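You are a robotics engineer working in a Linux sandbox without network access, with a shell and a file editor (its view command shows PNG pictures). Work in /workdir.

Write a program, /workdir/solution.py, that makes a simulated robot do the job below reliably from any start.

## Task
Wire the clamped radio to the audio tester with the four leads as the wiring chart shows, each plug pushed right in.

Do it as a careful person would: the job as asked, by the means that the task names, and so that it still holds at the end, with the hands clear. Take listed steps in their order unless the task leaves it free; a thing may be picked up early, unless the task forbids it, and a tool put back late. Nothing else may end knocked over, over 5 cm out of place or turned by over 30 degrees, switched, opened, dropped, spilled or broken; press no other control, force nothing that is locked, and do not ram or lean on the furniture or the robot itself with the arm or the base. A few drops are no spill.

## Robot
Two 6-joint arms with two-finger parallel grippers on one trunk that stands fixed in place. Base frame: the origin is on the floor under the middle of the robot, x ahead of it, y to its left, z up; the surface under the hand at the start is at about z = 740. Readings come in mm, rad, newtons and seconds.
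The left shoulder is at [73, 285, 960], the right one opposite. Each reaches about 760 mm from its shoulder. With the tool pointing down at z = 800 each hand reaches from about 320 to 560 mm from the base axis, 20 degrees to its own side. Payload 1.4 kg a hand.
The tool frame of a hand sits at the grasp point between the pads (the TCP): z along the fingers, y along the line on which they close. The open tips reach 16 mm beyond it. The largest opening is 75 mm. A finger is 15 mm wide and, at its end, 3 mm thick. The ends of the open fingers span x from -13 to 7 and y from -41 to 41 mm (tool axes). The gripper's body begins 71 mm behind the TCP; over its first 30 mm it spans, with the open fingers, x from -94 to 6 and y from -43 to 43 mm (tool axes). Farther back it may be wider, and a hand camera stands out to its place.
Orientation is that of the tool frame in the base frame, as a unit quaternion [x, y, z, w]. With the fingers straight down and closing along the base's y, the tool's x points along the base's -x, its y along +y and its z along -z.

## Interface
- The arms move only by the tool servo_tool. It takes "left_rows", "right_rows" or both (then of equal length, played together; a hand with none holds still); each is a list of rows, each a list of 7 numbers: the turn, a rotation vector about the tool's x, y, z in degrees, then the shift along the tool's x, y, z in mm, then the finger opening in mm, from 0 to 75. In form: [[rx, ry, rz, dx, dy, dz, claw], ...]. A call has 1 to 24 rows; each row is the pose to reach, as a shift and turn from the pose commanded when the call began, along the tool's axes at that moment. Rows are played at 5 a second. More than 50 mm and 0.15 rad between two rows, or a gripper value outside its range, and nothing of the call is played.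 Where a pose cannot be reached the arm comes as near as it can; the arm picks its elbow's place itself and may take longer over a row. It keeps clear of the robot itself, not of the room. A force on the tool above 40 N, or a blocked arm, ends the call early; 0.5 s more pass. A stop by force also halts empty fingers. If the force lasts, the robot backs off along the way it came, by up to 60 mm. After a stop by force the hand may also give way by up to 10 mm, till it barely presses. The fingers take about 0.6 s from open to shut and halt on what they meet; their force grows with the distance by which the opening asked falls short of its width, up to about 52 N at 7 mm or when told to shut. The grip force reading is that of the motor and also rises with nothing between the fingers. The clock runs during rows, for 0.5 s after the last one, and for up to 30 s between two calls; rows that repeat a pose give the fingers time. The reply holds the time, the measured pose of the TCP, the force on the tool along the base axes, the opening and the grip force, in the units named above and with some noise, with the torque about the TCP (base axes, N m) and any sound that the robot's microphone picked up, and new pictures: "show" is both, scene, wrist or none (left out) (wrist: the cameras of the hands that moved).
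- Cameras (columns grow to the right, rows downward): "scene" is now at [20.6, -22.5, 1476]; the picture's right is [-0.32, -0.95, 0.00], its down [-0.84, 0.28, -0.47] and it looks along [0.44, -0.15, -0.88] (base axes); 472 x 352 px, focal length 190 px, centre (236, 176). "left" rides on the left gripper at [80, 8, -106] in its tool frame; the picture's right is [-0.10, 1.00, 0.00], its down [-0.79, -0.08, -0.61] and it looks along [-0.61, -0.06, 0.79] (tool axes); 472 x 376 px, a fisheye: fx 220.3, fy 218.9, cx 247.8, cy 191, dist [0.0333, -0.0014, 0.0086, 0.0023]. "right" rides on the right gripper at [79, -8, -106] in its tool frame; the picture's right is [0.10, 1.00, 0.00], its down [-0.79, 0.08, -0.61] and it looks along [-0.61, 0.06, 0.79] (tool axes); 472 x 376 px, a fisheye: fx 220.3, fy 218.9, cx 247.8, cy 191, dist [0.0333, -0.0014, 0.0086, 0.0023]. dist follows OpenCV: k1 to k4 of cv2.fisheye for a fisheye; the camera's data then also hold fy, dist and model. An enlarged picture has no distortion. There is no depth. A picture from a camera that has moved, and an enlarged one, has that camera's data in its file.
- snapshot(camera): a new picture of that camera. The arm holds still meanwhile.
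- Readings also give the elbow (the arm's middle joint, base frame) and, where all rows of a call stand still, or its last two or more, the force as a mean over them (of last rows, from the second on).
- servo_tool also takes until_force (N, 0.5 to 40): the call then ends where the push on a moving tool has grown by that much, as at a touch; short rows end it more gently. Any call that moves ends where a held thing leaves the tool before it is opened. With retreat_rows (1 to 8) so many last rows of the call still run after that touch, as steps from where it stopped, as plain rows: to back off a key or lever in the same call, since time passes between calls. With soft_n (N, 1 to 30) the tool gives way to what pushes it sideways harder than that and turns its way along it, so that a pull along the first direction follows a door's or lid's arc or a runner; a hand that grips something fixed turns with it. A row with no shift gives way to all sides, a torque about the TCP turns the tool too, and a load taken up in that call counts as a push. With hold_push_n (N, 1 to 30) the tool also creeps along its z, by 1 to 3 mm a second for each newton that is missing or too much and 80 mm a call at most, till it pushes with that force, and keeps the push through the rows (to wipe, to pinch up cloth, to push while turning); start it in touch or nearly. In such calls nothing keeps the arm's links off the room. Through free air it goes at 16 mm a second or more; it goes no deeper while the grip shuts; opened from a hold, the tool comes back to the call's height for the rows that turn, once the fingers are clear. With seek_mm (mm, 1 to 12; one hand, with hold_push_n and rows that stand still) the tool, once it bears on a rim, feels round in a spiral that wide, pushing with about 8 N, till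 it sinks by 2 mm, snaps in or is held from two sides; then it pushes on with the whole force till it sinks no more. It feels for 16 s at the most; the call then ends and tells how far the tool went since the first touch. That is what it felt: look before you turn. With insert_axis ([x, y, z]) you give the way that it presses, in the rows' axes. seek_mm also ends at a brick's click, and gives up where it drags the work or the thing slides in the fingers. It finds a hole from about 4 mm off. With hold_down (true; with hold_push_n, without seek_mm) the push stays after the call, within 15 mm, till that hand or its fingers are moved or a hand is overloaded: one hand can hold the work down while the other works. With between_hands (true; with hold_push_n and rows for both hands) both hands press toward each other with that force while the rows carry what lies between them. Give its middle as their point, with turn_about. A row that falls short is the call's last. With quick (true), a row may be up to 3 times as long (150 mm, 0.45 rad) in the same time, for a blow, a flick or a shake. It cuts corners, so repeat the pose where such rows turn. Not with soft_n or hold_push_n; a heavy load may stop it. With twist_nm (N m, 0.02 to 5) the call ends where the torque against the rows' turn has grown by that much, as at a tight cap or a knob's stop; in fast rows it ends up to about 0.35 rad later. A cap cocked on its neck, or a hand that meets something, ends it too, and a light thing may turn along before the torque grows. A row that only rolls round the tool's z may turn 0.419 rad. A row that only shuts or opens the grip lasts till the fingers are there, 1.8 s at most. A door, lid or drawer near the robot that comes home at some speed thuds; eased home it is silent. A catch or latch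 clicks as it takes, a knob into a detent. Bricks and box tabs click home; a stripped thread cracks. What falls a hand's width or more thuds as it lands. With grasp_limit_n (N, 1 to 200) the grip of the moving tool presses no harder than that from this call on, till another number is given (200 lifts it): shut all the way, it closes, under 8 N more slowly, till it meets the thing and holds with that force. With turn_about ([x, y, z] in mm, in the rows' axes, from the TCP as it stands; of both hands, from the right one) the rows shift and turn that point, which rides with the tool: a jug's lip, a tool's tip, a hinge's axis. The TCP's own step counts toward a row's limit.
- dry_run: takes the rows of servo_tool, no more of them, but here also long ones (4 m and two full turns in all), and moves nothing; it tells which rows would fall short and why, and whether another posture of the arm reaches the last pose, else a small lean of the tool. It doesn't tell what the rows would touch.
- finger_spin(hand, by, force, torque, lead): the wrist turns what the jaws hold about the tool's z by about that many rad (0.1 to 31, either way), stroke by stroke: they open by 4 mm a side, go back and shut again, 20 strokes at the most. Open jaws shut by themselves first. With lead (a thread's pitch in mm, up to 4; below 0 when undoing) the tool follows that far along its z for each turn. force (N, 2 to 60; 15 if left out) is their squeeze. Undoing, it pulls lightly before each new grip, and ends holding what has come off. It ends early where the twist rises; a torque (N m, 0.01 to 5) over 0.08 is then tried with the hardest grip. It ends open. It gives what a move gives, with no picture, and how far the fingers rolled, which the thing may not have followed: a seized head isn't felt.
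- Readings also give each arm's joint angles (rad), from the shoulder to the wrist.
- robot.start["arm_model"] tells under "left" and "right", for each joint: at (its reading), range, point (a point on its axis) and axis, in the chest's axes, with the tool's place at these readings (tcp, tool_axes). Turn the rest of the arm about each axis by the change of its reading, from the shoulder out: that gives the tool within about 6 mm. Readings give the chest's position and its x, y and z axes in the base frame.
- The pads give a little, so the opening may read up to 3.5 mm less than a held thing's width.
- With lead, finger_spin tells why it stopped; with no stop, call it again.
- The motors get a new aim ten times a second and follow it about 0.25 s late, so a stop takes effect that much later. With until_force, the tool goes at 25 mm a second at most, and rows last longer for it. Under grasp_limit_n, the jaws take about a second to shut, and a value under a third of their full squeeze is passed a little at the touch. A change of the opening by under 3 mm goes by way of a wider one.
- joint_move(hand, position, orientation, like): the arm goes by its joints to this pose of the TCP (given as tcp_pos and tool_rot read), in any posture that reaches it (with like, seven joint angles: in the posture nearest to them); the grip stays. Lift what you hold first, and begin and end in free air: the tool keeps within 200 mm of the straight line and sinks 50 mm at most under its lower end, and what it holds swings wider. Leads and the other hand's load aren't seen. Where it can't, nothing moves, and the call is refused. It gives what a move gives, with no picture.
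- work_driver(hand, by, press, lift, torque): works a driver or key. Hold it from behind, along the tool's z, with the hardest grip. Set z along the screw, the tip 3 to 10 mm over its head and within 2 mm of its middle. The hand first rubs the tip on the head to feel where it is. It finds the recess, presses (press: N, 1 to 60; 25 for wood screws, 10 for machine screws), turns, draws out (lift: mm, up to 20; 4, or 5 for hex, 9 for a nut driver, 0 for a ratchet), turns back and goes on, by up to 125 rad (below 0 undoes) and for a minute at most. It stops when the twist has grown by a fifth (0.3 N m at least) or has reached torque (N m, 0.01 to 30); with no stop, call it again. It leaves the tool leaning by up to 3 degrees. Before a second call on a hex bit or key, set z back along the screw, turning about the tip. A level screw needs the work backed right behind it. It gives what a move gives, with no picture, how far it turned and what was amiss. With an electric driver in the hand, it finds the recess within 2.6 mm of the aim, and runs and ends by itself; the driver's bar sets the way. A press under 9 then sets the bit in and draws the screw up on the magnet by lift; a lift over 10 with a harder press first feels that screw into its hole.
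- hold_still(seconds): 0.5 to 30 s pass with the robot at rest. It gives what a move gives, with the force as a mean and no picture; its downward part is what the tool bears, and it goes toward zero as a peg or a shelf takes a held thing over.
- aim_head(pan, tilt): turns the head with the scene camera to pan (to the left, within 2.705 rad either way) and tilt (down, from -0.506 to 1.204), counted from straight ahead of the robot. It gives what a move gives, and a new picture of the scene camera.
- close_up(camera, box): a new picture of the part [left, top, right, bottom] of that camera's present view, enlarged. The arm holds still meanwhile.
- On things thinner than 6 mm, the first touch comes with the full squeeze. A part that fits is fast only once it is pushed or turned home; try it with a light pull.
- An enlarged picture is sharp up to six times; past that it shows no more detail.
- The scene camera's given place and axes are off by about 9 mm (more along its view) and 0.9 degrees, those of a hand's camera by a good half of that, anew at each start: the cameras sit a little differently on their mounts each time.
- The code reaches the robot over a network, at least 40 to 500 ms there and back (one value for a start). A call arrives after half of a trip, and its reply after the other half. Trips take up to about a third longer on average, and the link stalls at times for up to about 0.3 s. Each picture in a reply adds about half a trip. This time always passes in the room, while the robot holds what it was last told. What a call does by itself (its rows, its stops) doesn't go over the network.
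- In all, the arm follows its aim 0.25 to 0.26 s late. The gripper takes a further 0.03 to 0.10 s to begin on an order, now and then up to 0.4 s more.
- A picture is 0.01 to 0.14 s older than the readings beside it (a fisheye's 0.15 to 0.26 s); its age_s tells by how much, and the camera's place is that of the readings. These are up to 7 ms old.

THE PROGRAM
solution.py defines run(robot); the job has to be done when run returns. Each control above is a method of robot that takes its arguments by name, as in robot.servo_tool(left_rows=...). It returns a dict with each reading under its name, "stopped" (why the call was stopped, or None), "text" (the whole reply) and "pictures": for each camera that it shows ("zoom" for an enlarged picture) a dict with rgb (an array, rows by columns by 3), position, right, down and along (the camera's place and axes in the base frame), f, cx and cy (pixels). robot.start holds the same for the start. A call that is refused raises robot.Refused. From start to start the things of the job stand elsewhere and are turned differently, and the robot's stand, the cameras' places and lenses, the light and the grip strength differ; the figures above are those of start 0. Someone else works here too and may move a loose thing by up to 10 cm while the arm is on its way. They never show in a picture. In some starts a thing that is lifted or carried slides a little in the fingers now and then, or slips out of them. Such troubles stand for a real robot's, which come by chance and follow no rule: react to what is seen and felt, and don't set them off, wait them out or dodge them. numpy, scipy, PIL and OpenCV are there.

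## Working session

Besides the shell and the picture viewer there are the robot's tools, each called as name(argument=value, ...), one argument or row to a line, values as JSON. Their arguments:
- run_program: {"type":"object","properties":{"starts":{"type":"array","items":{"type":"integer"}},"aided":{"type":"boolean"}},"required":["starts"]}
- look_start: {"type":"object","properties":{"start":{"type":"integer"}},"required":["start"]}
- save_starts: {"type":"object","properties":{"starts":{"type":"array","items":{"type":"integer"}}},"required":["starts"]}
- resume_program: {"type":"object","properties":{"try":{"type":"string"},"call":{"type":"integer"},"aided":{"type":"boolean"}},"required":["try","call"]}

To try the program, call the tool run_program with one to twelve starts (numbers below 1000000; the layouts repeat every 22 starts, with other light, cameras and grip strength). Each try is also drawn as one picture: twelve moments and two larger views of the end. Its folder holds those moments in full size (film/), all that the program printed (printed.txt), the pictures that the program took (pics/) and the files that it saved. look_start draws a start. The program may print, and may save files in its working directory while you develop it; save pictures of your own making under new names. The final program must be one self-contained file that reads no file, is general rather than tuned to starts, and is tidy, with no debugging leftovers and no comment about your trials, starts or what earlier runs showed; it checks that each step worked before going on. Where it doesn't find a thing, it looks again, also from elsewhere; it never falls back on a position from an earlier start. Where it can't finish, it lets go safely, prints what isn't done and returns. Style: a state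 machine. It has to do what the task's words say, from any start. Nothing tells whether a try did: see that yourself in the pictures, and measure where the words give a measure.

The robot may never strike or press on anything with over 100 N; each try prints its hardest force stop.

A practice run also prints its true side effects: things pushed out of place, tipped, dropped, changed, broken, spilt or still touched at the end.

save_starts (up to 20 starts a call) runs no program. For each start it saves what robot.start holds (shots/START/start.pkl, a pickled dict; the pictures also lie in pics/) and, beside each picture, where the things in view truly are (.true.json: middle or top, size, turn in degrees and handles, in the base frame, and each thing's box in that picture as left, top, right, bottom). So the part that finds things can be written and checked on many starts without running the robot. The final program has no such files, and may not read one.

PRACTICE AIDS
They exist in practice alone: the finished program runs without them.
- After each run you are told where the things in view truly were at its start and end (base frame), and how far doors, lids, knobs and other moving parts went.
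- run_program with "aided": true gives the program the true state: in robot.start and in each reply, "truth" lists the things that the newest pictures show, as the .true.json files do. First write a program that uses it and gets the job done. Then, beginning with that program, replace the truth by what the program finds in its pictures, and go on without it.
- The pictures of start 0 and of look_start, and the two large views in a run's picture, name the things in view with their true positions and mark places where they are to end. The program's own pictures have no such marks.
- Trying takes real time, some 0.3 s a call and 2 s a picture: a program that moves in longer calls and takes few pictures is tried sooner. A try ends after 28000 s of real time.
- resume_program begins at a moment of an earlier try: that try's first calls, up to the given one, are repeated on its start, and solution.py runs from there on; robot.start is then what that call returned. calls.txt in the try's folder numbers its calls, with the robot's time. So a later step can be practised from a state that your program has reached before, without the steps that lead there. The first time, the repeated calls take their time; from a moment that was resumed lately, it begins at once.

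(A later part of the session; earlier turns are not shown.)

```bash
cd /workdir; cat dev/parts/70_machine.py
```

```text
# ---------------------------------------------------------------- the state machine

class State(Enum):
    SURVEY = auto()
    LEARN = auto()
    READ_CHART = auto()
    CHOOSE = auto()
    LOOK_AGAIN = auto()
    INSPECT = auto()
    TUG = auto()
    APPROACH = auto()
    GRASP = auto()
    RELAY = auto()
    CARRY = auto()
    LINE_UP = auto()
    ENTER = auto()
    PUSH = auto()
    BACK_OFF = auto()
    RELEASE = auto()
    RECOVER = auto()
    FINISH = auto()
    DONE = auto()


class Wiring:
    """Each state is the method of its name, which gives the next state."""
    HEAD_POSES = ((-0.2, 1.0), (0.1, 0.9), (-0.4, 0.9), (-0.2, 0.75))          # pan, tilt
    ROUNDS = 70
    SEARCH = ((0, 0), (0, 1.8), (0, -1.8), (0, 0), (1.8, 0), (-1.8, 0), (0, 0), (0, 3.4), (0, -3.4))        # left, up

    def __init__(self, robot):
        self.robot = robot
        self.arms = [Arm(robot, side) for side in ("right", "left")]
        self.work = self.planner = self.job = None
        self.end = None                             # the colour and the unit that are being worked on
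        self.scene = None                           # the head's newest view
        self.scene_offset = np.zeros(3)             # from the head's map to the hands'
        self.plug = None                            # the lying plug, as the hand's camera sees it
        self.grip = self.first_grip = None          # the held plug in the tool frame: now, and as the fingers shut
        self.seen = self.miss = None                # the panel, and the pin's tip in its socket, at the last sight
        self.rounds = self.snaps = self.blanks = 0

    def run(self):
        state = State.SURVEY
        while state is not State.DONE:
            try:
                state = getattr(self, state.name.lower())()
            except (Interrupted, self.robot.Refused, ValueError, IndexError) as trouble:
                print(f"{state.name}: {trouble}")
                self.rounds += 1
                if state is State.FINISH:
                    return
                state = State.RECOVER if self.rounds <= self.ROUNDS + 2 else State.FINISH

    # ---- helpers

    def turn_head(self):
        """Aims the head at the bench, another way after each look that was in vain."""
        pan, tilt = self.HEAD_POSES[self.blanks % len(self.HEAD_POSES)]
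        self.scene = View(self.robot.aim_head(pan=pan, tilt=tilt)["pictures"]["scene"])

    def scene_zoom(self, points):
        box = self.scene.frame(np.asarray(points) - self.scene_offset)
        return View(self.robot.close_up(camera="scene", box=box)["pictures"]["zoom"], self.scene_offset, self.scene.mat)

    def park(self, arm):
        if apart(arm.tool, arm.forward(arm.rest)[0])[0] > 30:
            arm.climb()
            arm.swing(*([arm.rest] if self.work is None else self.work.route(arm, arm.rest)))

    def arrive(self, arm, T, opening):
        """Brings the empty hand to T from above."""
        arm.climb()
        top = arm.angles(arm.within_reach(at_height(T, max(T[2, 3], TRAVEL_Z))))
        arm.swing(*self.work.route(arm, top), opening=opening)
        arm.go(T)

    def lay_down(self, arm, spot):
        """Lowers the held plug onto the mat at `spot` and lets go of it."""
        tool = arm.within_reach(spot @ inv(self.grip))
        arm.travel(arm.within_reach(at_height(tool, max(tool[2, 3] + 35, arm.aim[2, 3]))))
        arm.go(shifted(tool, [0, 0, 18]))
        arm.touch_down(tool)
        arm.grip(OPEN + 6)
        self.grip = None

    def sight(self, reach=8):
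        """Looks at the held plug and the panel. `miss` is where its tip is: depth in the socket, left, up."""
        arm, colour, name = self.job.arm, self.job.colour, self.job.unit
        panel, plug = self.work.panels[name], arm.tool @ self.grip
        half, foot, top = FACE[name]
        y = SOCKETS[self.work.sockets[name][colour], 1]
        window = corners([0], np.clip([y - 112, y + 112], -half - 6, half + 6), [-32, top + 8])
        body = cuboid(plug, -PLUG_HALF, PLUG_HALF)
        view = arm.look(np.vstack([place(self.seen, window), cuboid(plug, -PLUG_HALF - 6, PLUG_HALF + 6)]))
        pin = cuboid(plug, (15, -4, -4), (15 + PIN_LENGTH[colour], 4, 4))
        seen = panel.track(view, view.cover(*arm.fingers(), body, pin, margin=3), self.seen, reach)
        if seen is None:
            return None
        self.seen = seen
        tip = place(inv(seen @ self.work.in_socket(colour, name)) @ plug, [PLUG_HALF[0] + PIN_LENGTH[colour], 0, 0])
        self.miss = tip - [PLUG_HALF[0], 0, 0]
        return view

    @property
    def aside(self):
        """Where to aim, from the middle of the hole: somewhere else after each miss."""
        return self.SEARCH[self.work.misses[self.end] % len(self.SEARCH)]

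    @property
    def holds_plug(self):
        return abs(self.job.arm.gap - PLUG_GAP) < 1.2

    @property
    def snapped(self):
        return self.job.arm.heard["snap"] > self.snaps

    def tool_at(self, depth, aside=(0, 0)):
        """Where the tool must be, by the last sight, for the pin's tip to be at this depth in line with the socket."""
        socket = self.work.in_socket(self.job.colour, self.job.unit, PIN_LENGTH[self.job.colour] - depth)
        return self.seen @ socket @ pose([0, *aside]) @ inv(self.grip)

    def pushing(self, tool, force):
        return self.job.arm.pressing(tool, (tool @ self.grip)[:3, 3], force * self.seen[:3, 0])

    def measure_grip(self):
        """Finds the plug in the fingers, tipped down to stand out against the mat, and checks that it can be pushed home."""
        arm, colour = self.job.arm, self.job.colour
        spot = pose(self.work.socket(colour, self.job.unit, PIN_LENGTH[colour] + 70)[:3, 3] + [0, 0, CARRY_Z - SOCKET_Z])
        tools = [spot @ pose(rotation=turn([0, share * self.job.hold.lean, 0])) @ inv(self.grip) for share in (0.8, 0.6, 0.4, 0.2)]
        arm.travel(next((T for T in tools if arm.reaches(T)), tools[-1]))
        view = arm.look(cuboid(arm.tool @ self.grip, -PLUG_HALF - 10, PLUG_HALF + [PIN_LENGTH[colour] + 6, 10, 10]))
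        plug = PlugFinder(view, colour).in_hand(arm.tool @ self.first_grip)
        if plug is None or not self.holds_plug:
            raise Interrupted("the plug is not seen in the fingers")
        self.grip = inv(arm.tool) @ plug
        fingers = place(inv(self.grip), arm.points(arm.gap))
        if fingers[fingers[:, 2] < 27, 0].max() > PLUG_HALF[0] - 1:
            raise Interrupted("the plug sits too far back in the fingers")

    # ---- states

    def survey(self):
        """Folds the arms away and finds the bench and both rows of sockets."""
        self.scene_offset = np.zeros(3)
        for arm in self.arms:
            arm.opening = OPEN
            self.park(arm)
        self.turn_head()
        bench = find_bench(self.scene)
        if bench is None:
            raise Interrupted("the bench is not seen")
        panels = []
        for guess in find_units(self.scene_zoom(bench.part(0, 520, 0, 1)), bench):
            view = self.scene_zoom(cuboid(guess, (-30, -135, -45), (20, 135, 35)))
            holes = find_holes(view, guess)
            if holes is not None:
                row = view.on_level(holes, SOCKET_Z)
                panels.append(level_pose(row.mean(0), np.arctan2(*(row[0] - row[3])[1::-1]) - np.pi / 2))
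        if len(panels) != 2:
            raise Interrupted("the radio and the tester are not both seen")
        self.work = Workplace(bench, {name: Panel(name, T) for name, T in zip(UNITS, panels)})
        return State.LEARN

    def calibrate(self, arm):
        """Finds where the hand's camera truly sits, from the fingertips against the mat."""
        side, bench = np.sign(arm.pivots[0, 1]), self.work.bench
        y = np.clip(100 * side, bench.right + 150, bench.left - 150)
        for back, inward in product((150, 110), (0, 50, -35, 110)):
            if arm.camera_offset is None:
                self.arrive(arm, pose([self.work.face_x - back, y - side * inward, TRAVEL_Z - 20], leaning(0.0)), 55)
                view = arm.look(place(arm.tool, corners([7], [-45, 45], [-15, 35])))
                arm.camera_offset = camera_offset(view, arm.tool, arm.gap)
        if arm.camera_offset is None:
            raise Interrupted("the fingertips are not seen")

    def learn(self):
        """Looks at both panels from close by, and shifts the head's map to where the hand finds them."""
        arm, shifts = self.arms[0], []
        self.calibrate(arm)
        for panel in self.work.panels.values():
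            rough = panel.pose
            for back, up in ((70, 72), (80, 90), (100, 95), (60, 105)):
                tool = panel.pose @ pose([-back, 0, up], leaning(0.7))
                arm.travel(tool, 75)
                view = arm.look(cuboid(panel.pose, (0, -120, -62), (0, 120, 36)))
                seen = panel.learn(view, view.cover(*arm.fingers(), margin=2))
                if seen is not None:
                    away = panel.pose[:3, :3] @ seen[:3, :3].T @ (seen[:3, 3] - arm.tool[:3, 3])
                    panel.pose = pose([*(arm.tool[:3, 3] + away)[:2], SOCKET_Z], panel.pose[:3, :3])
                    shifts.append(panel.pose[:3, 3] - rough[:3, 3])
                    break
            else:
                raise Interrupted(f"the {panel.name}'s sockets are not made out")
        self.scene_offset = np.mean(shifts, 0)
        self.work.bench = self.work.bench.moved(self.scene_offset)
        for turned in np.linspace(-0.6, -1.1, 6):
            joints = np.r_[turned, arm.FOLDED[1:]]
            if self.work.clearance(arm, arm.forward(joints)[0]) > 52:
                arm.rest = joints
        arm.opening = OPEN
        self.park(arm)
        return State.READ_CHART

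    def read_chart(self):
        """Matches the words on the chart to the labels over the sockets."""
        behind = self.work.panels["radio"].pose
        for low, high in (((200, -480, 20), (340, 200, 300)), ((150, -600, 0), (400, 300, 350)),
                          ((220, -380, 40), (320, 100, 260))):
            view = self.scene_zoom(cuboid(behind, low, high))
            frame = chart_frame(view)
            if frame is None:
                continue
            to_pixels, drop = frame
            rim = to_pixels(corners([-0.85, 1.85], [min(0, drop) - 0.4, max(0, drop) + 0.4], [0])[:, :2])
            words = read_chart(self.scene_zoom(view.origin + 800 * view.ray(rim)))
            sockets = words and {name: match_sockets(words, panel) for name, panel in self.work.panels.items()}
            if sockets and all(sockets.values()):
                self.work.sockets = sockets
                return State.CHOOSE
        raise Interrupted("the wiring chart cannot be read")

    def observe(self):
        bench = self.work.bench
        views = [self.scene_zoom(bench.part(*part)) for part in ((0, 300, 0, 0.52), (0, 300, 0.48, 1))]
        if any(("black", name) not in self.work.seated for name in UNITS) or self.work.failures:
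            views.append(self.scene_zoom(bench.part(230, 560, 0, 0.52)))
        hands = [place(arm.tool, arm.points(arm.gap)) for arm in self.arms]
        return Layout(views, bench, [cuboid(*solid) for solid in self.work.solids()] + hands)

    def choose(self):
        """Looks over the bench with the hands out of the way, and picks the next step."""
        self.end = None
        for arm in self.arms:
            self.park(arm)
        self.rounds += 1
        if self.rounds > self.ROUNDS:
            return State.FINISH
        if len(self.work.seated) == len(ENDS) or any(arm.heard["pop"] for arm in self.arms):
            return State.INSPECT
        self.planner = Planner(self.work, self.observe(), self.arms)
        self.job = self.planner.choose()
        if self.job is None:
            return State.LOOK_AGAIN
        self.end, self.miss = (self.job.colour, self.job.unit), None
        self.calibrate(self.job.arm)
        return State.TUG if isinstance(self.job, Tug) else State.APPROACH

    def look_again(self):
        """With no step found, forgets what was ruled out and turns the head for another view."""
        self.blanks += 1
        if self.blanks > 3 * len(self.HEAD_POSES):
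            print("Looking again did not help.")
            return State.FINISH
        if self.work is None or not self.work.sockets:
            return State.SURVEY
        self.work.phantoms, self.work.fumbles = [], Counter()
        self.turn_head()
        return State.CHOOSE

    def presence(self, colour, name):
        """How well the head sees a plug of this colour in its socket, from 0 to 1."""
        T = self.work.socket(colour, name)
        view = self.scene_zoom(cuboid(T, (-110, -70, -10), (40, 70, 10)))
        fill = colour_maps(view.image, view.mat, 0.7)[colour].astype(np.float32)
        body = corners(np.arange(-12, 13, 4), [-4, 0, 4], [4])
        shifts = corners(np.arange(-12, 13, 2), np.arange(-12, 13, 2), [0])
        return pick(fill, view.project(place(T, body + shifts[:, None]))).mean(1).max()

    def inspect(self):
        """At the end, and when a plug was heard coming out: looks which plugs are still in their sockets."""
        for arm in self.arms:
            arm.heard["pop"] = 0
        self.work.seated = {end for end in self.work.seated if self.presence(*end) > 0.5}
        return State.FINISH if len(self.work.seated) == len(ENDS) else State.CHOOSE

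    def find_cable(self, pinch):
        """The pinching pose, moved onto the cable as the hand's camera sees it."""
        tips = place(pinch, [2, 0, 14])
        points = tips + corners(np.arange(-40, 41.0), np.arange(-40, 41.0), [0])
        view = self.job.arm.look(points)
        fill = colour_maps(view.image, view.mat)[self.job.colour] * (view.cover(*self.job.arm.fingers(), margin=6) == 0)
        points = points[pick(fill.astype(np.float32), view.project(points)) > 0.5]
        if len(points) < 60:
            raise Interrupted("the cable is not seen")
        return shifted(pinch, (cable_pose(points, tips)[:3, 3] - tips) * [1, 1, 0])

    def tug(self):
        """Pinches a cable gently and draws its plug to a better place."""
        arm = self.job.arm
        self.arrive(arm, shifted(self.job.tool, [0, 0, HOVER]), PINCH_OPEN)
        pinch = self.find_cable(self.job.tool)
        arm.go(shifted(pinch, [0, 0, 20]))
        arm.touch_down(pinch)
        arm.play([shifted(arm.aim, [0, 0, -4])] * 2, 10)
        arm.grip(PINCHED)
        if arm.squeeze < 0.6 or arm.gap > 9:
            raise Interrupted("no cable is between the fingers")
        raised = shifted(arm.tool, [0, 0, 14])
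        arm.go(raised, shifted(raised, self.job.pull), shifted(raised, self.job.pull - [0, 0, 8]), stride=15)
        arm.go(arm.aim, shifted(arm.aim, [0, 0, 15]), opening=OPEN, stride=5)
        self.work.fumbles[self.end] = 0
        self.work.failures[self.end] += 1
        self.work.setbacks.append(self.job)
        return State.CHOOSE

    def find_plug(self, guess, radius):
        arm, reach = self.job.arm, [radius + 24, radius + 16, 8]
        finder = PlugFinder(arm.look(cuboid(guess, np.negative(reach), reach)), self.job.colour)
        plug = finder.on_bench(guess, radius)
        return plug if plug is not None and (radius < 20 or finder.has_cable(plug)) else None

    def approach(self):
        """Finds the plug with the hand's camera, and plans anew if it does not lie as the head saw it."""
        job = self.job
        self.arrive(job.arm, shifted(job.tool, [0, 0, HOVER]), OPEN)
        self.work.fumbles[self.end] += 1
        self.plug = self.find_plug(job.plug, 44)
        if self.plug is None:
            self.work.phantoms.append(job)
            raise Interrupted("the plug is not seen from close by")
        moved = norm((self.plug - job.plug)[:2, 3]) > 28
        lying = level_pose([*(self.plug if moved else job.plug)[:2, 3], PLUG_Z], heading(self.plug))
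        if moved or apart(lying, job.plug)[1] > 0.25:
            job = self.planner.job(*self.end, lying, [job.arm])
        if job is None:
            raise Interrupted("the plug cannot be gripped as it lies")
        self.job = job
        return State.GRASP

    def grasp(self):
        """Lowers the fingers around the plug, each step corrected by a picture, and shuts them.

        A finger may meet the mat or a cable early, so the leeway grows with each step that was meant to be the last."""
        arm, hold, plug, lows = self.job.arm, self.job.hold.pose, self.plug, 0
        for step in range(9):
            off = place(inv(level_pose(plug[:3, 3], heading(plug))), arm.tool[:3, 3]) - hold[:3, 3] + [0, 0, 0.7]
            if (np.abs(off) < np.array([3, 4.5, 3]) + np.clip(lows - 1, 0, 2) * np.array([1.5, 0.75, 2.2])).all():
                break
            if step == 8 or lows == 5:
                raise Interrupted("the fingers do not get down to the plug")
            height = 0 if (np.abs(off) < [9, 5 + step / 3, 30]).all() else 19
            lows += height == 0
            yaw = heading(plug if off[2] > 10 else arm.tool @ inv(hold))
            target = arm.leading(shifted(level_pose(plug[:3, 3], yaw) @ hold, [0, 0, height]))
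            if height:
                arm.go(target, stride=12)
            else:
                arm.go(target, stride=5, until_force=18)
            found = self.find_plug(plug, 12)
            plug = plug if found is None else found
        held = inv(arm.tool) @ plug
        along, across = unit(held[:3, 0] * [1, 0, 1]), [0, np.sign(held[1, 1]), 0]
        arm.grip(0, grasp_limit_n=10)
        arm.go(shifted(arm.aim, [0, 0, 10]), stride=4, grasp_limit_n=200)
        if not self.holds_plug:
            raise Interrupted("the fingers did not shut on the plug alone")
        self.grip = self.first_grip = pose(held[:3, 3] * [1, 0, 1], np.column_stack([along, across, np.cross(along, across)]))
        self.seen = self.work.panels[self.job.unit].pose
        self.lift(arm, plug)
        return State.CARRY if self.job.spot is None else State.RELAY

    def lift(self, arm, plug):
        """Draws the plug back from under cables that its pin would hook, and raises it clear of the units."""
        back = shifted(arm.aim, -(8 + PIN_LENGTH[self.job.colour]) * plug[:3, 0])
        if self.work.clearance(arm, back) < 2 or not arm.reaches(back, shifted(back, [0, 0, 70])):
            back = arm.aim
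        away = min(0.0, self.work.face_x - 75 - (back @ self.grip)[0, 3])
        arm.go(back, shifted(back, [0.3 * away, 0, 25]), shifted(back, [away, 0, CARRY_Z - PLUG_Z - 10]), stride=20)

    def relay(self):
        self.lay_down(self.job.arm, self.job.spot)
        self.work.fumbles[self.end] = 0
        return State.CHOOSE

    def carry(self):
        """Brings the plug before its socket, and finds both; from higher up if the fingers hide too much of the panel."""
        arm = self.job.arm
        self.measure_grip()
        self.work.fumbles[self.end], self.snaps = 0, arm.heard["snap"]
        arm.go(self.work.socket(*self.end, PIN_LENGTH[self.job.colour] + 32) @ inv(self.grip))
        before = arm.aim
        for offset in ((0, 0, 0), (0, 0, 16), (0, 0, 45), (0, 25, 30), (0, -25, 30)):
            if any(offset):
                arm.go(arm.within_reach(shifted(before, offset)))
            if self.sight(44):
                return State.LINE_UP
        raise Interrupted("the panel is not recognised")

    def line_up(self):
        """Nears the socket in steps, each corrected by a picture, till the tip is just before the hole."""
        arm, aside = self.job.arm, self.aside
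        for _ in range(6):
            gap, off = -self.miss[0], norm(self.miss[1:] - aside)
            if 2 < gap < 10 and off < 2:
                break
            arm.go(arm.leading(self.tool_at(-15 if gap > 22 else -6, aside)), stride=5)
            if not self.sight() and not self.sight(24):
                raise Interrupted("the panel was lost from view")
        if norm(self.miss[1:] - aside) > 7 or self.miss[0] < -22:
            raise Interrupted("something holds the plug back")
        return State.ENTER

    def enter(self):
        """Sets the pin into the hole with a light push."""
        arm, depth = self.job.arm, max(4, PIN_LENGTH[self.job.colour] - 16)
        aim = arm.leading(self.tool_at(depth, self.aside))
        arm.play(through(arm.aim, aim, stride=3) + through(aim, self.pushing(aim, 3.5), stride=10))
        self.sight()
        landed = self.miss[0] > depth - 8 and min(norm(self.miss[1:]), norm(self.miss[1:] - self.aside)) < 2.8 + depth / 15
        return State.PUSH if landed or self.snapped else State.BACK_OFF

    def press(self, force, wiggle=0.0):
        """Pushes the plug toward home in one swell of force. Tells whether the force ebbed as gently as it rose."""
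        arm, home = self.job.arm, self.tool_at(PIN_LENGTH[self.job.colour])
        rocked = [home @ self.grip @ pose(rotation=turn([0, way * wiggle, 0])) @ inv(self.grip) for way in (1, 0, -1)]
        swell = [self.pushing(home, share * force) for share in (0.25, 0.5, 0.75)]
        peak = [self.pushing(T, force) for T in rocked for _ in range(2 if wiggle else 1)]
        try:
            arm.play(through(arm.aim, *swell, peak[0], stride=30) + through(*peak, swell[1], home, stride=48))
        except Interrupted as stop:
            if "blocked" not in str(stop):
                raise
            return False
        return True

    def push(self):
        """Pushes harder and with a wiggle each time till the plug snaps in, then presses it right home and checks that."""
        length = PIN_LENGTH[self.job.colour]
        for force, wiggle in ((19, 0.0), (24, 0.06), (27, 0.1)):
            self.press(force, wiggle)
            seen = self.sight()
            if self.snapped or seen and (self.miss[0] < 3 or norm(self.miss[1:]) > 3 + self.miss[0] / 7):
                break
        if not self.snapped:
            return State.BACK_OFF
        for force in (19, 19, 21):
            gentle = self.press(force)
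            seen = self.sight()
            if gentle and self.miss[0] > length - 2:
                break
        if seen and self.miss[0] < length - 4.5:
            return State.BACK_OFF
        self.work.seated.add(self.end)
        return State.RELEASE

    def withdraw(self):
        """Draws the pin straight out of the socket, or away from the panel."""
        arm = self.job.arm
        back = -(max(self.miss[0], 0) + 18) * self.seen[:3, 0]
        arm.go(arm.tool, shifted(arm.tool, back), stride=12)
        self.miss = None

    def back_off(self):
        """After a miss, begins anew; after every third one, with a new grip."""
        self.withdraw()
        self.work.misses[self.end] += 1
        if self.work.misses[self.end] % 3 == 0:
            raise Interrupted("the plug does not go in")
        return State.CARRY

    def release(self):
        arm = self.job.arm
        arm.play(straight(arm.aim, arm.tool))
        self.grip = None
        arm.grip(OPEN)
        arm.go(arm.aim @ pose([0, 0, -35]), stride=12)
        return State.CHOOSE

    def recover(self):
        """Lays down what is still held, and counts the failure against its end."""
        if self.work is None or not self.work.sockets:
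            return State.LOOK_AGAIN
        if self.end is None:
            return State.CHOOSE
        arm = self.job.arm
        self.work.failures[self.end] += 1
        self.work.setbacks.append(self.job)
        try:
            if self.grip is not None and arm.gap > 10:
                if self.miss is not None and self.miss[0] > -8:
                    self.withdraw()
                self.lay_down(arm, self.planner.spare_spot(*self.end, arm.tool @ self.grip))
        finally:
            self.grip = None
        arm.grip(OPEN, grasp_limit_n=200)
        return State.CHOOSE

    def finish(self):
        """Takes the hands away and tells what is not done."""
        for colour, name in ENDS:
            if self.work is None or (colour, name) not in self.work.seated:
                print(f"Not done: the {colour} lead is not in the {name}.")
        for arm in self.arms:
            if arm.opening < OPEN:
                arm.grip(OPEN)
            self.park(arm)
        return State.DONE


def run(robot):
    Wiring(robot).run()
```

```bash
cd /workdir; awk '$1>=690 && $1<=800' runs/031_start327/log.txt | cut -c1-220; ls runs/031_start327/ runs/031_start327/dbg | head -20
```

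```text
 695.0 [121] JOB black left -> tester RELAY cost 54.1 lean 35 roll 14 spot [395.  -20.6] 0 at [477.  217.4] -42 true 483 222 747 yaw -40 tilt 90
 714.8   [122] bench  q 0.80 0.88 at [482.1 227.2 751. ] -42 rel [ -5.7  11.  -59.5   2.   -1.4   0.7]  true 483 222 747 yaw -40 tilt 90
 717.3   [123] bench  q 0.96 1.00 at [478.  227.6 752.1] -41 rel [ -2.7  -0.3 -17.7   2.9  -1.6   1.7]  true 483 222 747 yaw -40 tilt 90
 719.6   [124] bench  q 0.95 1.00 at [476.7 225.8 751.9] -41 rel [-1.5 -1.6 -1.6  3.6 -1.3  0.1]  true 483 222 747 yaw -40 tilt 90
 723.1   shut 14.3 11.4
 726.9   gap 13.9
 726.9 RELAY
 732.2   stopped in row 6 (left hand): the arm was blocked; the commanded pose is no
 732.2 !! relay Interrupted stopped in row 6 (left hand): the arm was blocked; the commanded pose is now the measured one
 732.2 RECOVER
 738.0   stopped in row 8 (left hand): the force on the tool changed by as much as w
 745.3 [125] JOB black right -> tester cost 52.3 lean 30 roll 7 at [375.  164.9] 0 true 376 171 750 yaw 0 tilt 78
 762.2   [126] bench  q 0.64 0.67 at [380.4 174.6 740.4] -5 rel [  3.3   3.1 -75.4   7.4  -1.4  -4.7]  true 376 171 750 yaw 0 tilt 78
 765.8   [127] bench  q 0.72 0.77 at [383.9 176.2 742.7] -5 rel [  2.1   0.6 -19.    9.5  -0.2   0.2]  true 376 171 750 yaw 0 tilt 78
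 768.4   [128] bench  q 0.70 0.74 at [385.9 174.5 744.3] -4 rel [ 0.3 -2.9 -3.6  9.3  0.7 -0.1]  true 376 172 750 yaw 0 tilt 78
 770.3   [129] bench  q 0.74 0.79 at [384.  174.2 745.7] -4 rel [-1.8 -3.4 -2.5  9.3  2.7  0.1]  true 376 172 750 yaw 0 tilt 78
 773.4   shut 14.5 12.7
 776.8   gap 14.1
 779.3   stopped in row 7 (right hand): the force on the tool passed its limit at 44
 779.3 !! carry Interrupted stopped in row 7 (right hand): the force on the tool passed its limit at 44 N (the readings are from after the stop); the commanded pose is now the measured one
 779.3 RECOVER
 795.3 [130] JOB tug black left [316.1 182.5] by [ -26.  -147.7]
 795.3 TUG
runs/031_start327/:
calls.txt
dbg
film
film.png
log.txt
pics
printed.txt
solution.py

runs/031_start327/dbg:
001_tips.jpg
001_tips.pkl
002_learn.jpg
002_learn.pkl
003_learn.jpg
003_learn.pkl
004_layout.jpg
004_layout.pkl
005_cable.jpg
```

```bash
cd /workdir; cat dev/parts/50_arm.py dev/parts/60_plan.py
```

```text
# ---------------------------------------------------------------- arms

class Interrupted(Exception):
    """A move ended early, or has no way."""


class Arm:
    """One arm. Its joints are soft, so the pose that it aims at and the pose that it reads are kept apart."""
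    JOINTS = [0, 1, 3, 4, 5, 6]
    STIFFNESS = np.array([80e3, 80e3, 80e3, 10e3, 10e3, 10e3])          # N mm per rad
    FRICTION = np.array([3.5, 10, 5, 6.5, 4.5, 5]) / 1000               # by so much a joint trails its aim
    WORKING = np.array([0.3, 0.5, 1.5, 1.0, 1.57, 0.0])
    FOLDED = np.array([-0.5, -0.5, 2.2, 1.2, 1.57, 0.0])

    def __init__(self, robot, side):
        self.robot, self.side = robot, side
        model, chest = robot.start["arm_model"][side], np.array(robot.start["chest position"])
        self.zero, self.limits = np.array(model["at"])[self.JOINTS], np.array(model["range"])[self.JOINTS]
        self.pivots, self.axes = np.array(model["point"])[self.JOINTS] + chest, unit(model["axis"])[self.JOINTS]
        self.zero_pose = pose(model["tcp"] + chest, Rotation.from_matrix(np.array(model["tool_axes"]).T).as_matrix())
        self._read(robot.start)
        self.aim, self.opening = self.tool, float(np.clip(self.gap, 0, 75))
        self.lens, self.lens_tool = View(robot.start["pictures"][side]), self.tool
        self.camera_offset = None
        self.rest = self.FOLDED.copy()
        self.lag, self.unsure = np.zeros(6), True
        self.heard = Counter()

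    def _read(self, reply):
        side = self.side
        self.tool = pose(reply[f"{side}_tcp_pos"], Rotation.from_quat(reply[f"{side}_tool_rot"]).as_matrix())
        self.joints = np.array(reply[f"{side}_joint angles"])[self.JOINTS]
        self.gap, self.squeeze = reply[f"{side}_finger_gap"], reply[f"{side}_grasp_force"]

    def _call(self, control, **arguments):
        reply = control(**arguments)
        self.heard.update(re.findall(r"\w+", str(reply.get("heard"))))
        return reply

    def forward(self, joints):
        """The tool's pose at these joint angles, and its Jacobian."""
        T, pivots, axes = np.eye(4), [], []
        for pivot, axis, angle in zip(self.pivots, self.axes, joints - self.zero):
            pivots.append(place(T, pivot))
            axes.append(T[:3, :3] @ axis)
            rotation = turn(axis * angle)
            T = T @ pose(pivot - rotation @ pivot, rotation)
        T = T @ self.zero_pose
        return T, np.vstack([np.cross(axes, T[:3, 3] - np.array(pivots)).T, np.transpose(axes)])

    def solve(self, T, margin=0.0):
        """Joint angles that reach T and keep `margin` from their limits and from a straight elbow, or None."""
        low, high = self.limits[:, 0] + margin, self.limits[:, 1] - margin
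        low[2] = 0.3 + 3 * margin
        joints, weights = self.WORKING, np.array([1, 1, 1, 200, 200, 200])
        for _ in range(30):
            there, jacobian = self.forward(joints)
            error = weights * np.r_[T[:3, 3] - there[:3, 3], turn_of(T[:3, :3] @ there[:3, :3].T)]
            if norm(error) < 0.05:
                return joints
            jacobian = jacobian * weights[:, None]
            step = np.linalg.solve(jacobian.T @ jacobian + 4 * np.eye(6), jacobian.T @ error)
            joints = np.clip(joints + step * min(1, 0.5 / np.abs(step).max()), low, high)
        return None

    def reaches(self, *poses):
        return all(self.solve(T, 0.1) is not None for T in poses)

    def within_reach(self, T):
        """T, drawn toward the shoulder where the arm cannot reach it as it is."""
        inward = unit((self.pivots[0] - T[:3, 3]) * [1, 1, 0])
        poses = [shifted(T, step * inward) for step in (0, 20, 40, 70)]
        return next((X for X in poses if self.solve(X) is not None), poses[-1])

    def unsteadiness(self, T):
        """How prone the arm is to sway at T, with its elbow near straight or its wrist bent far sideways."""
        joints = self.angles(T)
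        return ramp(joints[2], 1.0, 0.6) + 0.18 * ramp(abs(joints[4] - np.pi / 2), 0.42, 0.55)

    def points(self, gap):
        """Points that fill the fingers, the gripper's body, the camera and the wrist, in the tool frame."""
        fingers = [lattice([np.interp(z, [-55, 16], [-70, -3]), 0, z], [7, np.interp(z, [-55, -5, 16], [25, 7, 3]), z])
                   for z in np.linspace(-66, 16, 9)]
        finger = np.vstack(fingers) + [0, gap / 2, 0]
        camera = place(inv(self.lens_tool), self.lens.origin) + [5, 0, -6]
        return np.vstack([finger, finger * [1, -1, 1], lattice([-94, -43, -101], [6, 43, -71]),
                          lattice(camera - 22, camera + 22), lattice([-85, -48, -240], [5, 48, -101], 30)])

    def play(self, poses, opening=None, **options):
        """Aims at these poses in turn, and tells whether it got through. A stop not asked for raises Interrupted."""
        self.opening = self.opening if opening is None else float(opening)
        for first in range(0, len(poses), 24):
            part = poses[first:first + 24]
            steps = [inv(self.aim) @ T for T in part]
            rows = [np.r_[np.degrees(turn_of(D[:3, :3])), D[:3, 3], self.opening].tolist() for D in steps]
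            reply = self._call(self.robot.servo_tool, **{f"{self.side}_rows": rows}, **options)
            self._read(reply)
            self.aim = self.tool if reply["stopped"] else part[-1]
            if reply["stopped"]:
                self.unsure = True
                if "until_force" not in options:
                    raise Interrupted(reply["stopped"])
                return False
        return True

    def turns(self, A, B):
        """How far the joints turn to take the tool from A to B, both near where it is."""
        weights = np.array([1, 1, 1, 200, 200, 200])
        way = np.r_[B[:3, 3] - A[:3, 3], turn_of(B[:3, :3] @ A[:3, :3].T)]
        return np.linalg.lstsq(self.forward(self.joints)[1] * weights[:, None], way * weights, rcond=0.01)[0]

    def turned(self, T, turns):
        """T carried along with the tool when the joints turn so far."""
        return self.forward(self.joints + turns)[0] @ inv(self.forward(self.joints)[0]) @ T

    def glide(self, poses, opening=None, **options):
        """Plays poses that end in free air. Where the tool comes to rest tells anew where the robot truly aims."""
        way = [self.aim] + poses
        if not self.play(poses, opening, **options):
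            return
        for A, B in list(zip(way, way[1:]))[-4:]:
            self.lag = np.clip(self.lag + self.turns(A, B), -self.FRICTION, self.FRICTION)
        surprise = self.lag - self.turns(self.tool, self.aim)
        if not self.unsure and apart(way[0], way[-1])[0] < 55:
            surprise = 0.5 * np.clip(surprise, -0.012, 0.012)
        self.aim, self.unsure = self.turned(self.aim, surprise), False

    def go(self, *poses, opening=None, stride=30.0, **options):
        self.glide(through(self.aim, *poses, stride=stride), opening, **options)

    def grip(self, opening, **options):
        self.play([self.aim] * 2, opening, **options)

    def touch_down(self, T):
        """Lowers the hand from above T till it bears on the mat; a stop well above T comes from the joints' friction."""
        for _ in range(4):
            self.play(straight(self.aim, shifted(T, [0, 0, -24]), 4), until_force=4)
            if self.tool[2, 3] < T[2, 3] + 6.5:
                break

    def arc(self, postures, count):
        """The tool's poses while the joints turn evenly from here through these postures."""
        start = self.solve(self.aim)
        postures = [self.joints if start is None else start, *postures]
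        return [self.forward(q)[0] for a, b in zip(postures, postures[1:]) for q in np.linspace(a, b, count)]

    def swing(self, *postures, opening=None):
        way, stops = self.arc(postures, 200), [self.aim]
        for T, following in zip(way, way[1:]):
            if (np.array(apart(stops[-1], following)) > (40, 0.12)).any():
                stops.append(T)
        self.glide(through(*stops, way[-1], stride=49), opening)

    def travel(self, T, opening=None):
        """Goes to T in a straight line if the arm can follow one, else by its joints."""
        if all(self.solve(X) is not None for X in straight(self.aim, T)):
            self.go(T, opening=opening)
        else:
            self.swing(self.angles(T), opening=opening)

    def climb(self):
        """Lifts a low hand to the travelling height."""
        if self.tool[2, 3] < TRAVEL_Z - 15:
            self.go(self.within_reach(at_height(self.aim, TRAVEL_Z)))

    def angles(self, T):
        joints = self.solve(T)
        if joints is None:
            raise Interrupted("out of reach")
        return joints

    def leading(self, T):
        """The aim that brings the tool to T although its joints stick."""
        return self.turned(T, self.FRICTION * np.clip(self.turns(self.tool, T) / 0.004, -1, 1))

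    def pressing(self, T, point, force):
        """The aim that bends the joints just so that the tool, held at T, bears on `point` with this force."""
        joints = self.angles(T)
        torques = self.forward(joints)[1].T @ np.r_[force, np.cross(point - T[:3, 3], force)]
        return self.forward(np.clip(joints + torques / self.STIFFNESS, *self.limits.T))[0]

    def look(self, points):
        """An enlarged picture of these points from the hand's camera, once the arm has stopped swaying."""
        offset = np.zeros(3) if self.camera_offset is None else self.camera_offset
        for attempt in range(4):
            if attempt:
                self._read(self._call(self.robot.hold_still, seconds=attempt))
            box = self.lens.frame(place(self.lens_tool, place(inv(self.tool), points) - offset))
            picture = self._call(self.robot.close_up, camera=self.side, box=box)["pictures"]["zoom"]
            sway = picture["position"] - place(self.tool @ inv(self.lens_tool), self.lens.origin)
            self.tool = shifted(self.tool, sway)
            if norm(sway) < 1:
                break
        return View(picture, self.tool[:3, :3] @ offset, self.lens.mat)

    def fingers(self):
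        return finger_bodies(self.tool, self.gap)


def leaning(lean):
    """The tool's axes in a plug's frame: fingers down, and tipped toward the pin by `lean`."""
    return turn([0, -lean, 0]) @ np.diag([-1.0, 1.0, -1.0])


@dataclass(frozen=True)
class Hold:
    """A way to grip a plug; with `backward` the hand is turned round, which serves only for moving the plug."""
    lean: float
    roll: float = 0.0
    backward: bool = False

    @property
    def cost(self):
        return (abs(self.lean - 0.58) + abs(self.roll)) / 0.44 + self.backward

    @property
    def pushes(self):
        return self.lean > LEAST_LEAN and not self.backward

    @property
    def upright(self):
        return replace(self, roll=0.0)

    @property
    def pose(self):
        """The tool's pose in the plug's frame: above cables on the mat, and short of the plug's front."""
        axes = leaning(self.lean)
        heel, toe = axes @ FINGER[0], axes @ FINGER[1]
        ahead = min(4.0, 8.5 - 24.5 * np.tan(0.75 - self.lean)) if self.pushes else 4.0
        return (pose(rotation=turn([self.roll, 0, 0]) @ turn([0, 0, np.pi * self.backward]))
                @ pose([ahead - toe[0], 0, 4.3 - PLUG_HALF[2] - heel[2]], axes))
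# ---------------------------------------------------------------- what to do next

@dataclass
class Step:
    """Work on one end of a lead: the end that belongs in `unit`."""
    cost: float
    colour: str
    unit: str
    arm: Arm


@dataclass
class Job(Step):
    """Take the plug that lies at `plug` to its socket, or else lay it down at the handier `spot`."""
    plug: np.ndarray
    hold: Hold
    spot: np.ndarray = None

    @property
    def tool(self):
        return self.plug @ self.hold.pose


@dataclass
class Tug(Step):
    """Pinch the cable with the hand at `tool` and shift it by `pull`, to bring its plug within reach."""
    tool: np.ndarray
    pull: np.ndarray


class Workplace:
    """The bench, the units and the plugs that sit in them."""

    def __init__(self, bench, panels):
        self.bench, self.panels = bench, panels
        self.sockets = {}
        self.seated = set()
        self.failures = Counter()           # by end, a pair of colour and unit
        self.misses = Counter()             # pushes beside the hole, by end
        self.fumbles = Counter()            # failed grasps in a row, by end
        self.setbacks = []                  # the steps that are not to be repeated: failed ones, and tugs
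        self.phantoms = []                  # the jobs whose plug was seen from the head but not from close by

    @property
    def face_x(self):
        return min(panel.pose[0, 3] for panel in self.panels.values())

    def in_socket(self, colour, name, short=0.0):
        """A plug's pose in its panel's frame when it is `short` of being right in."""
        return pose(SOCKETS[self.sockets[name][colour]] - [PLUG_HALF[0] + short, 0, 0])

    def socket(self, colour, name, short=0.0):
        return self.panels[name].pose @ self.in_socket(colour, name, short)

    def solids(self):
        """What stands on the bench, as boxes (pose, low corner, high corner); the last one holds the chart."""
        return ([(panel.pose, *HOUSING[name]) for name, panel in self.panels.items()]
                + [(self.socket(*end), (-28, -8, -8), (15, 8, 8)) for end in sorted(self.seated)]
                + [(self.panels["radio"].pose, (180, -520, -46), (420, 95, 320))])

    def gaps(self, points):
        """How far points keep from the solids, the wall, the tool cabinet and the robot's stand."""
        gaps = [box_gap(place(inv(T), points), low, high) for T, low, high in self.solids()]
        return np.min([*gaps, points[:, 1] - self.bench.right + 30,
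                       box_gap(points, (self.bench.front + 210, self.bench.left + 35, 0), (2000, 2000, 980)),
                       box_gap(points, (-500, -500, 0), (170, 500, 895))], 0)

    def clearance(self, arm, tool, opening=OPEN):
        """How far the hand keeps from all these, even if it is tilted by some degrees more than it reads."""
        points = arm.points(opening)
        return (self.gaps(place(tool, points)) - 0.08 * norm(points, axis=1)).min()

    def awkwardness(self, arm, tool):
        """The cost of gripping at a pose where the arm sways or sags, or where it has failed before."""
        failed = [apart(tool, step.tool) for step in self.setbacks if step.arm is arm]
        return (3 * arm.unsteadiness(tool) + ramp(norm((tool[:3, 3] - arm.pivots[0])[:2]), 500, 600)
                + sum(0.7 + (angle < 0.15) for distance, angle in failed if distance < 30))

    def route(self, arm, goal):
        """Postures that lead to `goal`, by way of a folded arm where the hand would else come near something."""
        folded = [np.r_[joints[0], arm.FOLDED[1:]] for joints in (arm.joints, goal)]
        routes = ([goal], [np.r_[goal[0], arm.joints[1:]], goal], [np.r_[arm.joints[0], goal[1:]], goal], [*folded, goal])
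        return min(routes, key=lambda route: len(route) / 25
                   + sum(ramp(self.clearance(arm, T), 70, -30) ** 2 for T in arm.arc(route, 12)))

    def anchor(self, colour):
        """Where the cable leaves the lead's seated plug, or None."""
        return next((self.socket(*end, 25)[:3, 3] for end in self.seated if end[0] == colour), None)


class Planner:
    """Chooses the next step from one layout."""
    HOLDS = sorted((Hold(*np.radians([lean, roll]), backward) for roll in range(-21, 22, 7) for lean, backward in
                    [*product((0, 10), (False, True)), *product(range(20, 46, 5), [False])]), key=lambda hold: hold.cost)

    def __init__(self, work, layout, arms):
        self.work, self.layout, self.arms = work, layout, arms
        self.loose = {colour: self.likely(colour) for colour in COLOURS}

    def likely(self, colour):
        """The poses of a lead's loose plugs, as far as they are seen."""
        found = [(score - 0.15 * sum(job.colour == colour and apart(T, job.plug)[0] < 12 for job in self.work.phantoms), T)
                 for score, T in self.layout.plugs(colour)]
        found = [T for score, T in sorted(found, key=lambda item: -item[0]) if score > self.layout.LIKELY]
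        return found[:sum((colour, name) not in self.work.seated for name in UNITS)]

    def open_ends(self):
        """For each end that is not in its socket: its colour, its unit and where its plug lies, or None."""
        middle = np.mean([panel.pose[1, 3] for panel in self.work.panels.values()])
        for colour in COLOURS:
            names = [name for name in UNITS if (colour, name) not in self.work.seated]
            plugs = sorted(self.loose[colour], key=lambda T: -T[1, 3])
            if len(plugs) == 1 and plugs[0][1, 3] < middle:
                names.reverse()
            pairing = product if colour == "black" else zip             # the long lead reaches either way round
            yield from ((colour, name, plug) for name, plug in pairing(names, (plugs + [None, None])[:len(names)]))

    def choose(self):
        """The cheapest step that brings an open end nearer to its socket, or None."""
        best = None
        for urgency, colour, name, plug in sorted(((self.urgency(*end), *end) for end in self.open_ends()), key=lambda e: e[0]):
            if best is not None and best.cost <= urgency:
                break
            step = next(filter(None, self.steps(colour, name, plug)), None)
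            if step is not None:
                step.cost += urgency
                best = step if best is None or step.cost < best.cost else best
        return best

    def steps(self, colour, name, plug):
        """The ways to bring an end nearer to its socket, the best first; None for each that cannot be had."""
        anchor = self.work.anchor(colour)
        others = [anchor] if anchor is not None else [T[:3, 3] for T in self.loose[colour] if T is not plug]
        if plug is not None:
            strand = self.layout.strand(colour, place(plug, [-12, 0, 0]))
            if self.remote(plug):
                yield self.tug(colour, name, *strand, others)
            if self.work.fumbles[colour, name] < 2:
                yield self.job(colour, name, plug, self.arms)
            if not self.remote(plug):
                yield self.tug(colour, name, *strand, others)
        if others:
            points, along = self.layout.strand(colour, others[0])
            yield self.tug(colour, name, points, along.max(initial=0) - along, others, cost=2 + 7 * (plug is not None))
        else:
            yield self.tug(colour, name, *self.layout.strand(colour), others)

    def remote(self, plug):
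        """Whether a plug is out of sight or lies far back, so that it had better be drawn forward by its cable."""
        return plug is None or plug[0, 3] > self.work.face_x + 110

    def urgency(self, colour, name, plug):
        """Least for plugs near the panels and for a lead that is half done; the long black one comes last.

        An end waits while its cable would hang down from the socket onto another lead's plug."""
        cost = 0.8 * self.work.failures[colour, name]
        if colour == "black":
            return cost + 45 - 5 * self.remote(plug) + 6 * (name == "tester")
        below = inv(self.work.socket(colour, name))
        cost += 10 * any(box_gap(place(below, T[:3, 3])[:2], (-115, 0), (15, 0)) < 36
                         for other in COLOURS if other not in (colour, "black") for T in self.loose[other])
        if plug is not None and plug[0, 3] < self.work.face_x:
            ys = [panel.pose[1, 3] for panel in self.work.panels.values()]
            away = box_gap(plug[:2, 3], (self.work.face_x, min(ys) - 80), (np.inf, max(ys) + 80))
            cost -= 4 * ramp(away, 220, 60) + 8 * ramp(away, 100, 40)
        return cost + 16 - 4 * (self.work.anchor(colour) is not None)

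    def usable(self, colour):
        """The holds for a plug; the black one's long pin must stay in the camera's view."""
        return [hold for hold in self.HOLDS if colour != "black" or hold.lean < 0.65]

    def holds(self, arm, plug, among):
        """Those of the holds with which an arm can grip a lying plug, with their costs."""
        for hold in among:
            tool = plug @ hold.pose
            clearance = min(self.work.clearance(arm, tool), 12)
            if clearance > 0 and arm.reaches(tool, shifted(tool, [0, 0, HOVER + 20])):
                yield hold.cost + (12 - clearance) / 6 + self.work.awkwardness(arm, tool), hold

    def pushing_holds(self, arm, colour, name):
        """The holds with which an arm can push a plug into its socket."""
        able = {hold for hold in self.usable(colour) if hold.pushes and not hold.roll and arm.reaches(
            *(self.work.socket(colour, name, short) @ hold.pose for short in (-8, 90)))}
        return [hold for hold in self.HOLDS if hold.upright in able]

    def job(self, colour, name, plug, arms):
        """The plainest way to take a lying plug to its socket, or else to a handier place; or None."""
        room = self.layout.room(colour)
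        covered = 1.5 * ramp(self.layout.at(room, place(plug, corners([-12, -4, 4, 12], [0], [0]))).min(), 9, 4)
        pushing = {arm: self.pushing_holds(arm, colour, name) for arm in self.arms}
        options = []
        for arm in arms:
            stretch = ramp(norm((self.work.socket(colour, name)[:3, 3] - arm.pivots[0])[:2]), 450, 620)
            options += [(cost + stretch, True, arm, hold) for cost, hold in islice(self.holds(arm, plug, pushing[arm]), 8)]
        if min((option[0] for option in options), default=np.inf) > 3:
            options += [(cost + 2.5, False, arm, hold) for arm in arms
                        for cost, hold in islice(self.holds(arm, plug, self.usable(colour)), 10)]
        tried = set()
        for cost, direct, arm, hold in sorted(options, key=lambda option: option[0]):
            if (direct, arm, hold.upright) not in tried:
                tried.add((direct, arm, hold.upright))
                spot = None if direct else self.relay_spot(colour, name, plug, arm, hold.upright, pushing)
                if direct or spot is not None:
                    return Job(0.5 * cost + covered, colour, name, arm, plug, hold, spot)
        return None

    def unhandiness(self, T, room):
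        """How badly a plug would lie at T for picking it up."""
        return (2 * ramp(self.layout.at(room, place(T, corners([-20, 0, 20], [0], [0]))).min(), 40, 8)
                + 3 * ramp(self.work.gaps(T[None, :3, 3])[0], 75, 20) + 4 * ramp(T[0, 3], 420, 720)
                + 3 * ramp(self.work.bench.inside(T[:3, 3]), 85, 10) + 3 * ramp(abs(heading(T)), 1.6, 2.3))

    def places(self, colour, name, plug):
        """Points on the mat before the units to which a plug's cable reaches."""
        bench, anchor, socket = self.work.bench, self.work.anchor(colour), self.work.socket(colour, name)[:3, 3]
        points = corners(np.arange(bench.front + 55, self.work.face_x - 50, 22),
                         np.arange(bench.right + 60, bench.left - 60, 25), [PLUG_Z])
        if anchor is None:
            return points
        return points[norm(points - anchor, axis=1) < max(norm(plug[:3, 3] - anchor), norm(socket - anchor) + 20)]

    def spare_spot(self, colour, name, plug):
        """A free place on the mat near a held plug, to lay it down."""
        room = self.layout.room(None)
        spots = [level_pose(point, heading(plug)) for point in self.places(colour, name, plug)
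                 if point[0] < self.work.face_x - 85]
        return min(spots, key=lambda T: self.unhandiness(T, room) + norm((T - plug)[:2, 3]) / 70)

    def relay_spot(self, colour, name, plug, giver, hold, pushing):
        """A free place on the mat where an arm can lay a plug down for one of the pushing holds, or None."""
        room, socket = self.layout.room(None), self.work.socket(colour, name)[:3, 3]
        takers = [arm for arm in self.arms if pushing[arm]]
        spots = [level_pose(point, yaw) for point in self.places(colour, name, plug) for yaw in (0, 0.6, -0.6, 1.3, -1.3)
                 if norm((point - giver.pivots[0])[:2]) < 600 and any(norm((point - arm.pivots[0])[:2]) < 590 for arm in takers)]
        costs = [self.unhandiness(T, room) + 0.3 * abs(heading(T)) + norm(T[:3, 3] - socket) / 400 for T in spots]
        best, least = None, np.inf
        for k in np.argsort(costs)[:300]:
            tool = spots[k] @ hold.pose
            if costs[k] < least and self.work.clearance(giver, tool) > 8 and giver.reaches(tool):
                for arm in takers:
                    beyond = shifted(spots[k], 25 * unit((tool[:3, 3] - arm.pivots[0]) * [1, 1, 0]))
                    for cost, _ in islice(self.holds(arm, beyond, pushing[arm][:12]), 1):
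                        best, least = (spots[k], costs[k] + cost) if costs[k] + cost < least else (best, least)
        return best

    def tug(self, colour, name, points, along, others, cost=2.0):
        """A pull at a strand of cable that draws its plug forward, or None.

        `along` counts from the end that leads to the plug; `others` is where the lead's other plug is, if known."""
        if not len(points):
            return None
        anchor, end = self.work.anchor(colour), points[along.argmin()]
        room, crowd = self.layout.room(colour), self.layout.at(self.layout.crowd(colour), points)
        costs = np.abs(along - 75) / 150 + 8 * ramp(self.layout.at(room, points), 36, 8) ** 2
        free = (along > 30) & (along < 400) & (crowd < 1.35 * np.median(crowd))
        tethers = np.full(len(points), np.inf)
        if anchor is not None:
            free &= norm(points - anchor, axis=1) > 85
            tethers = np.maximum(norm(points - anchor, axis=1), 0.8 * (along.max() - along))
        best, least = None, np.inf
        for k in sorted(np.nonzero(free)[0][::2], key=lambda k: costs[k]):
            for arm in self.arms if costs[k] < least else []:
                for grip, pinch in sorted(self.pinches(arm, cable_pose(points, points[k])), key=lambda option: option[0])[:1]:
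                    for rest, pull in self.pulls(pinch, end, along[k], room, others, tethers[k]):
                        if costs[k] + grip + rest < least and self.can_pull(arm, pinch, pull):
                            best, least = Tug(cost, colour, name, arm, pinch, pull), costs[k] + grip + rest
        return best

    def pinches(self, arm, cable):
        """The tool's poses in which an arm can pinch a cable, with their costs."""
        outward = (cable[:3, 3] - arm.pivots[0])[:2]
        about = np.pi * (cable[:2, 0] @ outward < 0)
        for askew, lean in product((0, 0.4, -0.4, 0.8, -0.8), (0.0, 0.25)):
            pinch = cable @ pose([0, 0, 8.5], turn([0, 0, about + askew]) @ leaning(lean))
            clearance = min(self.work.clearance(arm, pinch, PINCH_OPEN), 12)
            if (norm(outward) < 620 and clearance > 1 and arm.reaches(pinch, shifted(pinch, [0, 0, 90]))
                    and arm.unsteadiness(pinch) < 0.5):
                yield 1.5 * abs(askew) + lean + (12 - clearance) / 10 + self.work.awkwardness(arm, pinch), pinch

    def pulls(self, pinch, end, trailing, room, others, tether):
        """Shifts of a pinched cable, within `tether` of its other end, with their costs, the least first.

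        The fingers should not cross another lead, and the trailing end should come to lie well and by itself."""
        options = []
        for angle, length in product(np.radians(np.arange(0, 360, 20)), (70, 110, 150, 200)):
            pull = length * np.array([np.cos(angle), np.sin(angle), 0])
            path, tail = np.linspace(0, 1, 11)[:, None] * pull + pinch[:3, 3] * [1, 1, 0], end * [1, 1, 0]
            slack = max(norm(tail - path[0]), 0.9 * trailing)
            for hand in path:
                tail = hand + unit(tail - hand) * min(slack, norm(tail - hand))
            rest = level_pose(tail + [0, 0, PLUG_Z], np.arctan2(*(tail - hand)[1::-1]))
            if (norm((tail - end)[:2]) > 32 + trailing / 7 and self.work.bench.inside(hand) > 30
                    and all(norm((hand - other)[:2]) < tether for other in others)):
                crossing = ramp(self.layout.at(room, path[2:]).min(), 32, 12)
                crowding = sum(ramp(norm((tail - other)[:2]), 95, 35) for other in others)
                options.append((self.unhandiness(rest, room) + length / 300 + 4 * (crossing + crowding), pull))
        return sorted(options, key=lambda option: option[0])[:25]

    def can_pull(self, arm, pinch, pull):
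        stops = [shifted(pinch, pull * share) for share in (0.25, 0.5, 0.75, 1)]
        return all(self.work.clearance(arm, T, PINCH_OPEN) > 1 for T in stops) and arm.reaches(*stops[1::2])


def cable_pose(points, near):
    """A level pose on the cable that these points cover, next to `near` and with x along the cable."""
    points = points[norm(points - points[norm(points - near, axis=1).argmin()], axis=1) < 14]
    way = np.linalg.svd(points - points.mean(0), full_matrices=False)[2][0]
    return level_pose([*points.mean(0)[:2], PLUG_Z], np.arctan2(way[1], way[0]))
```

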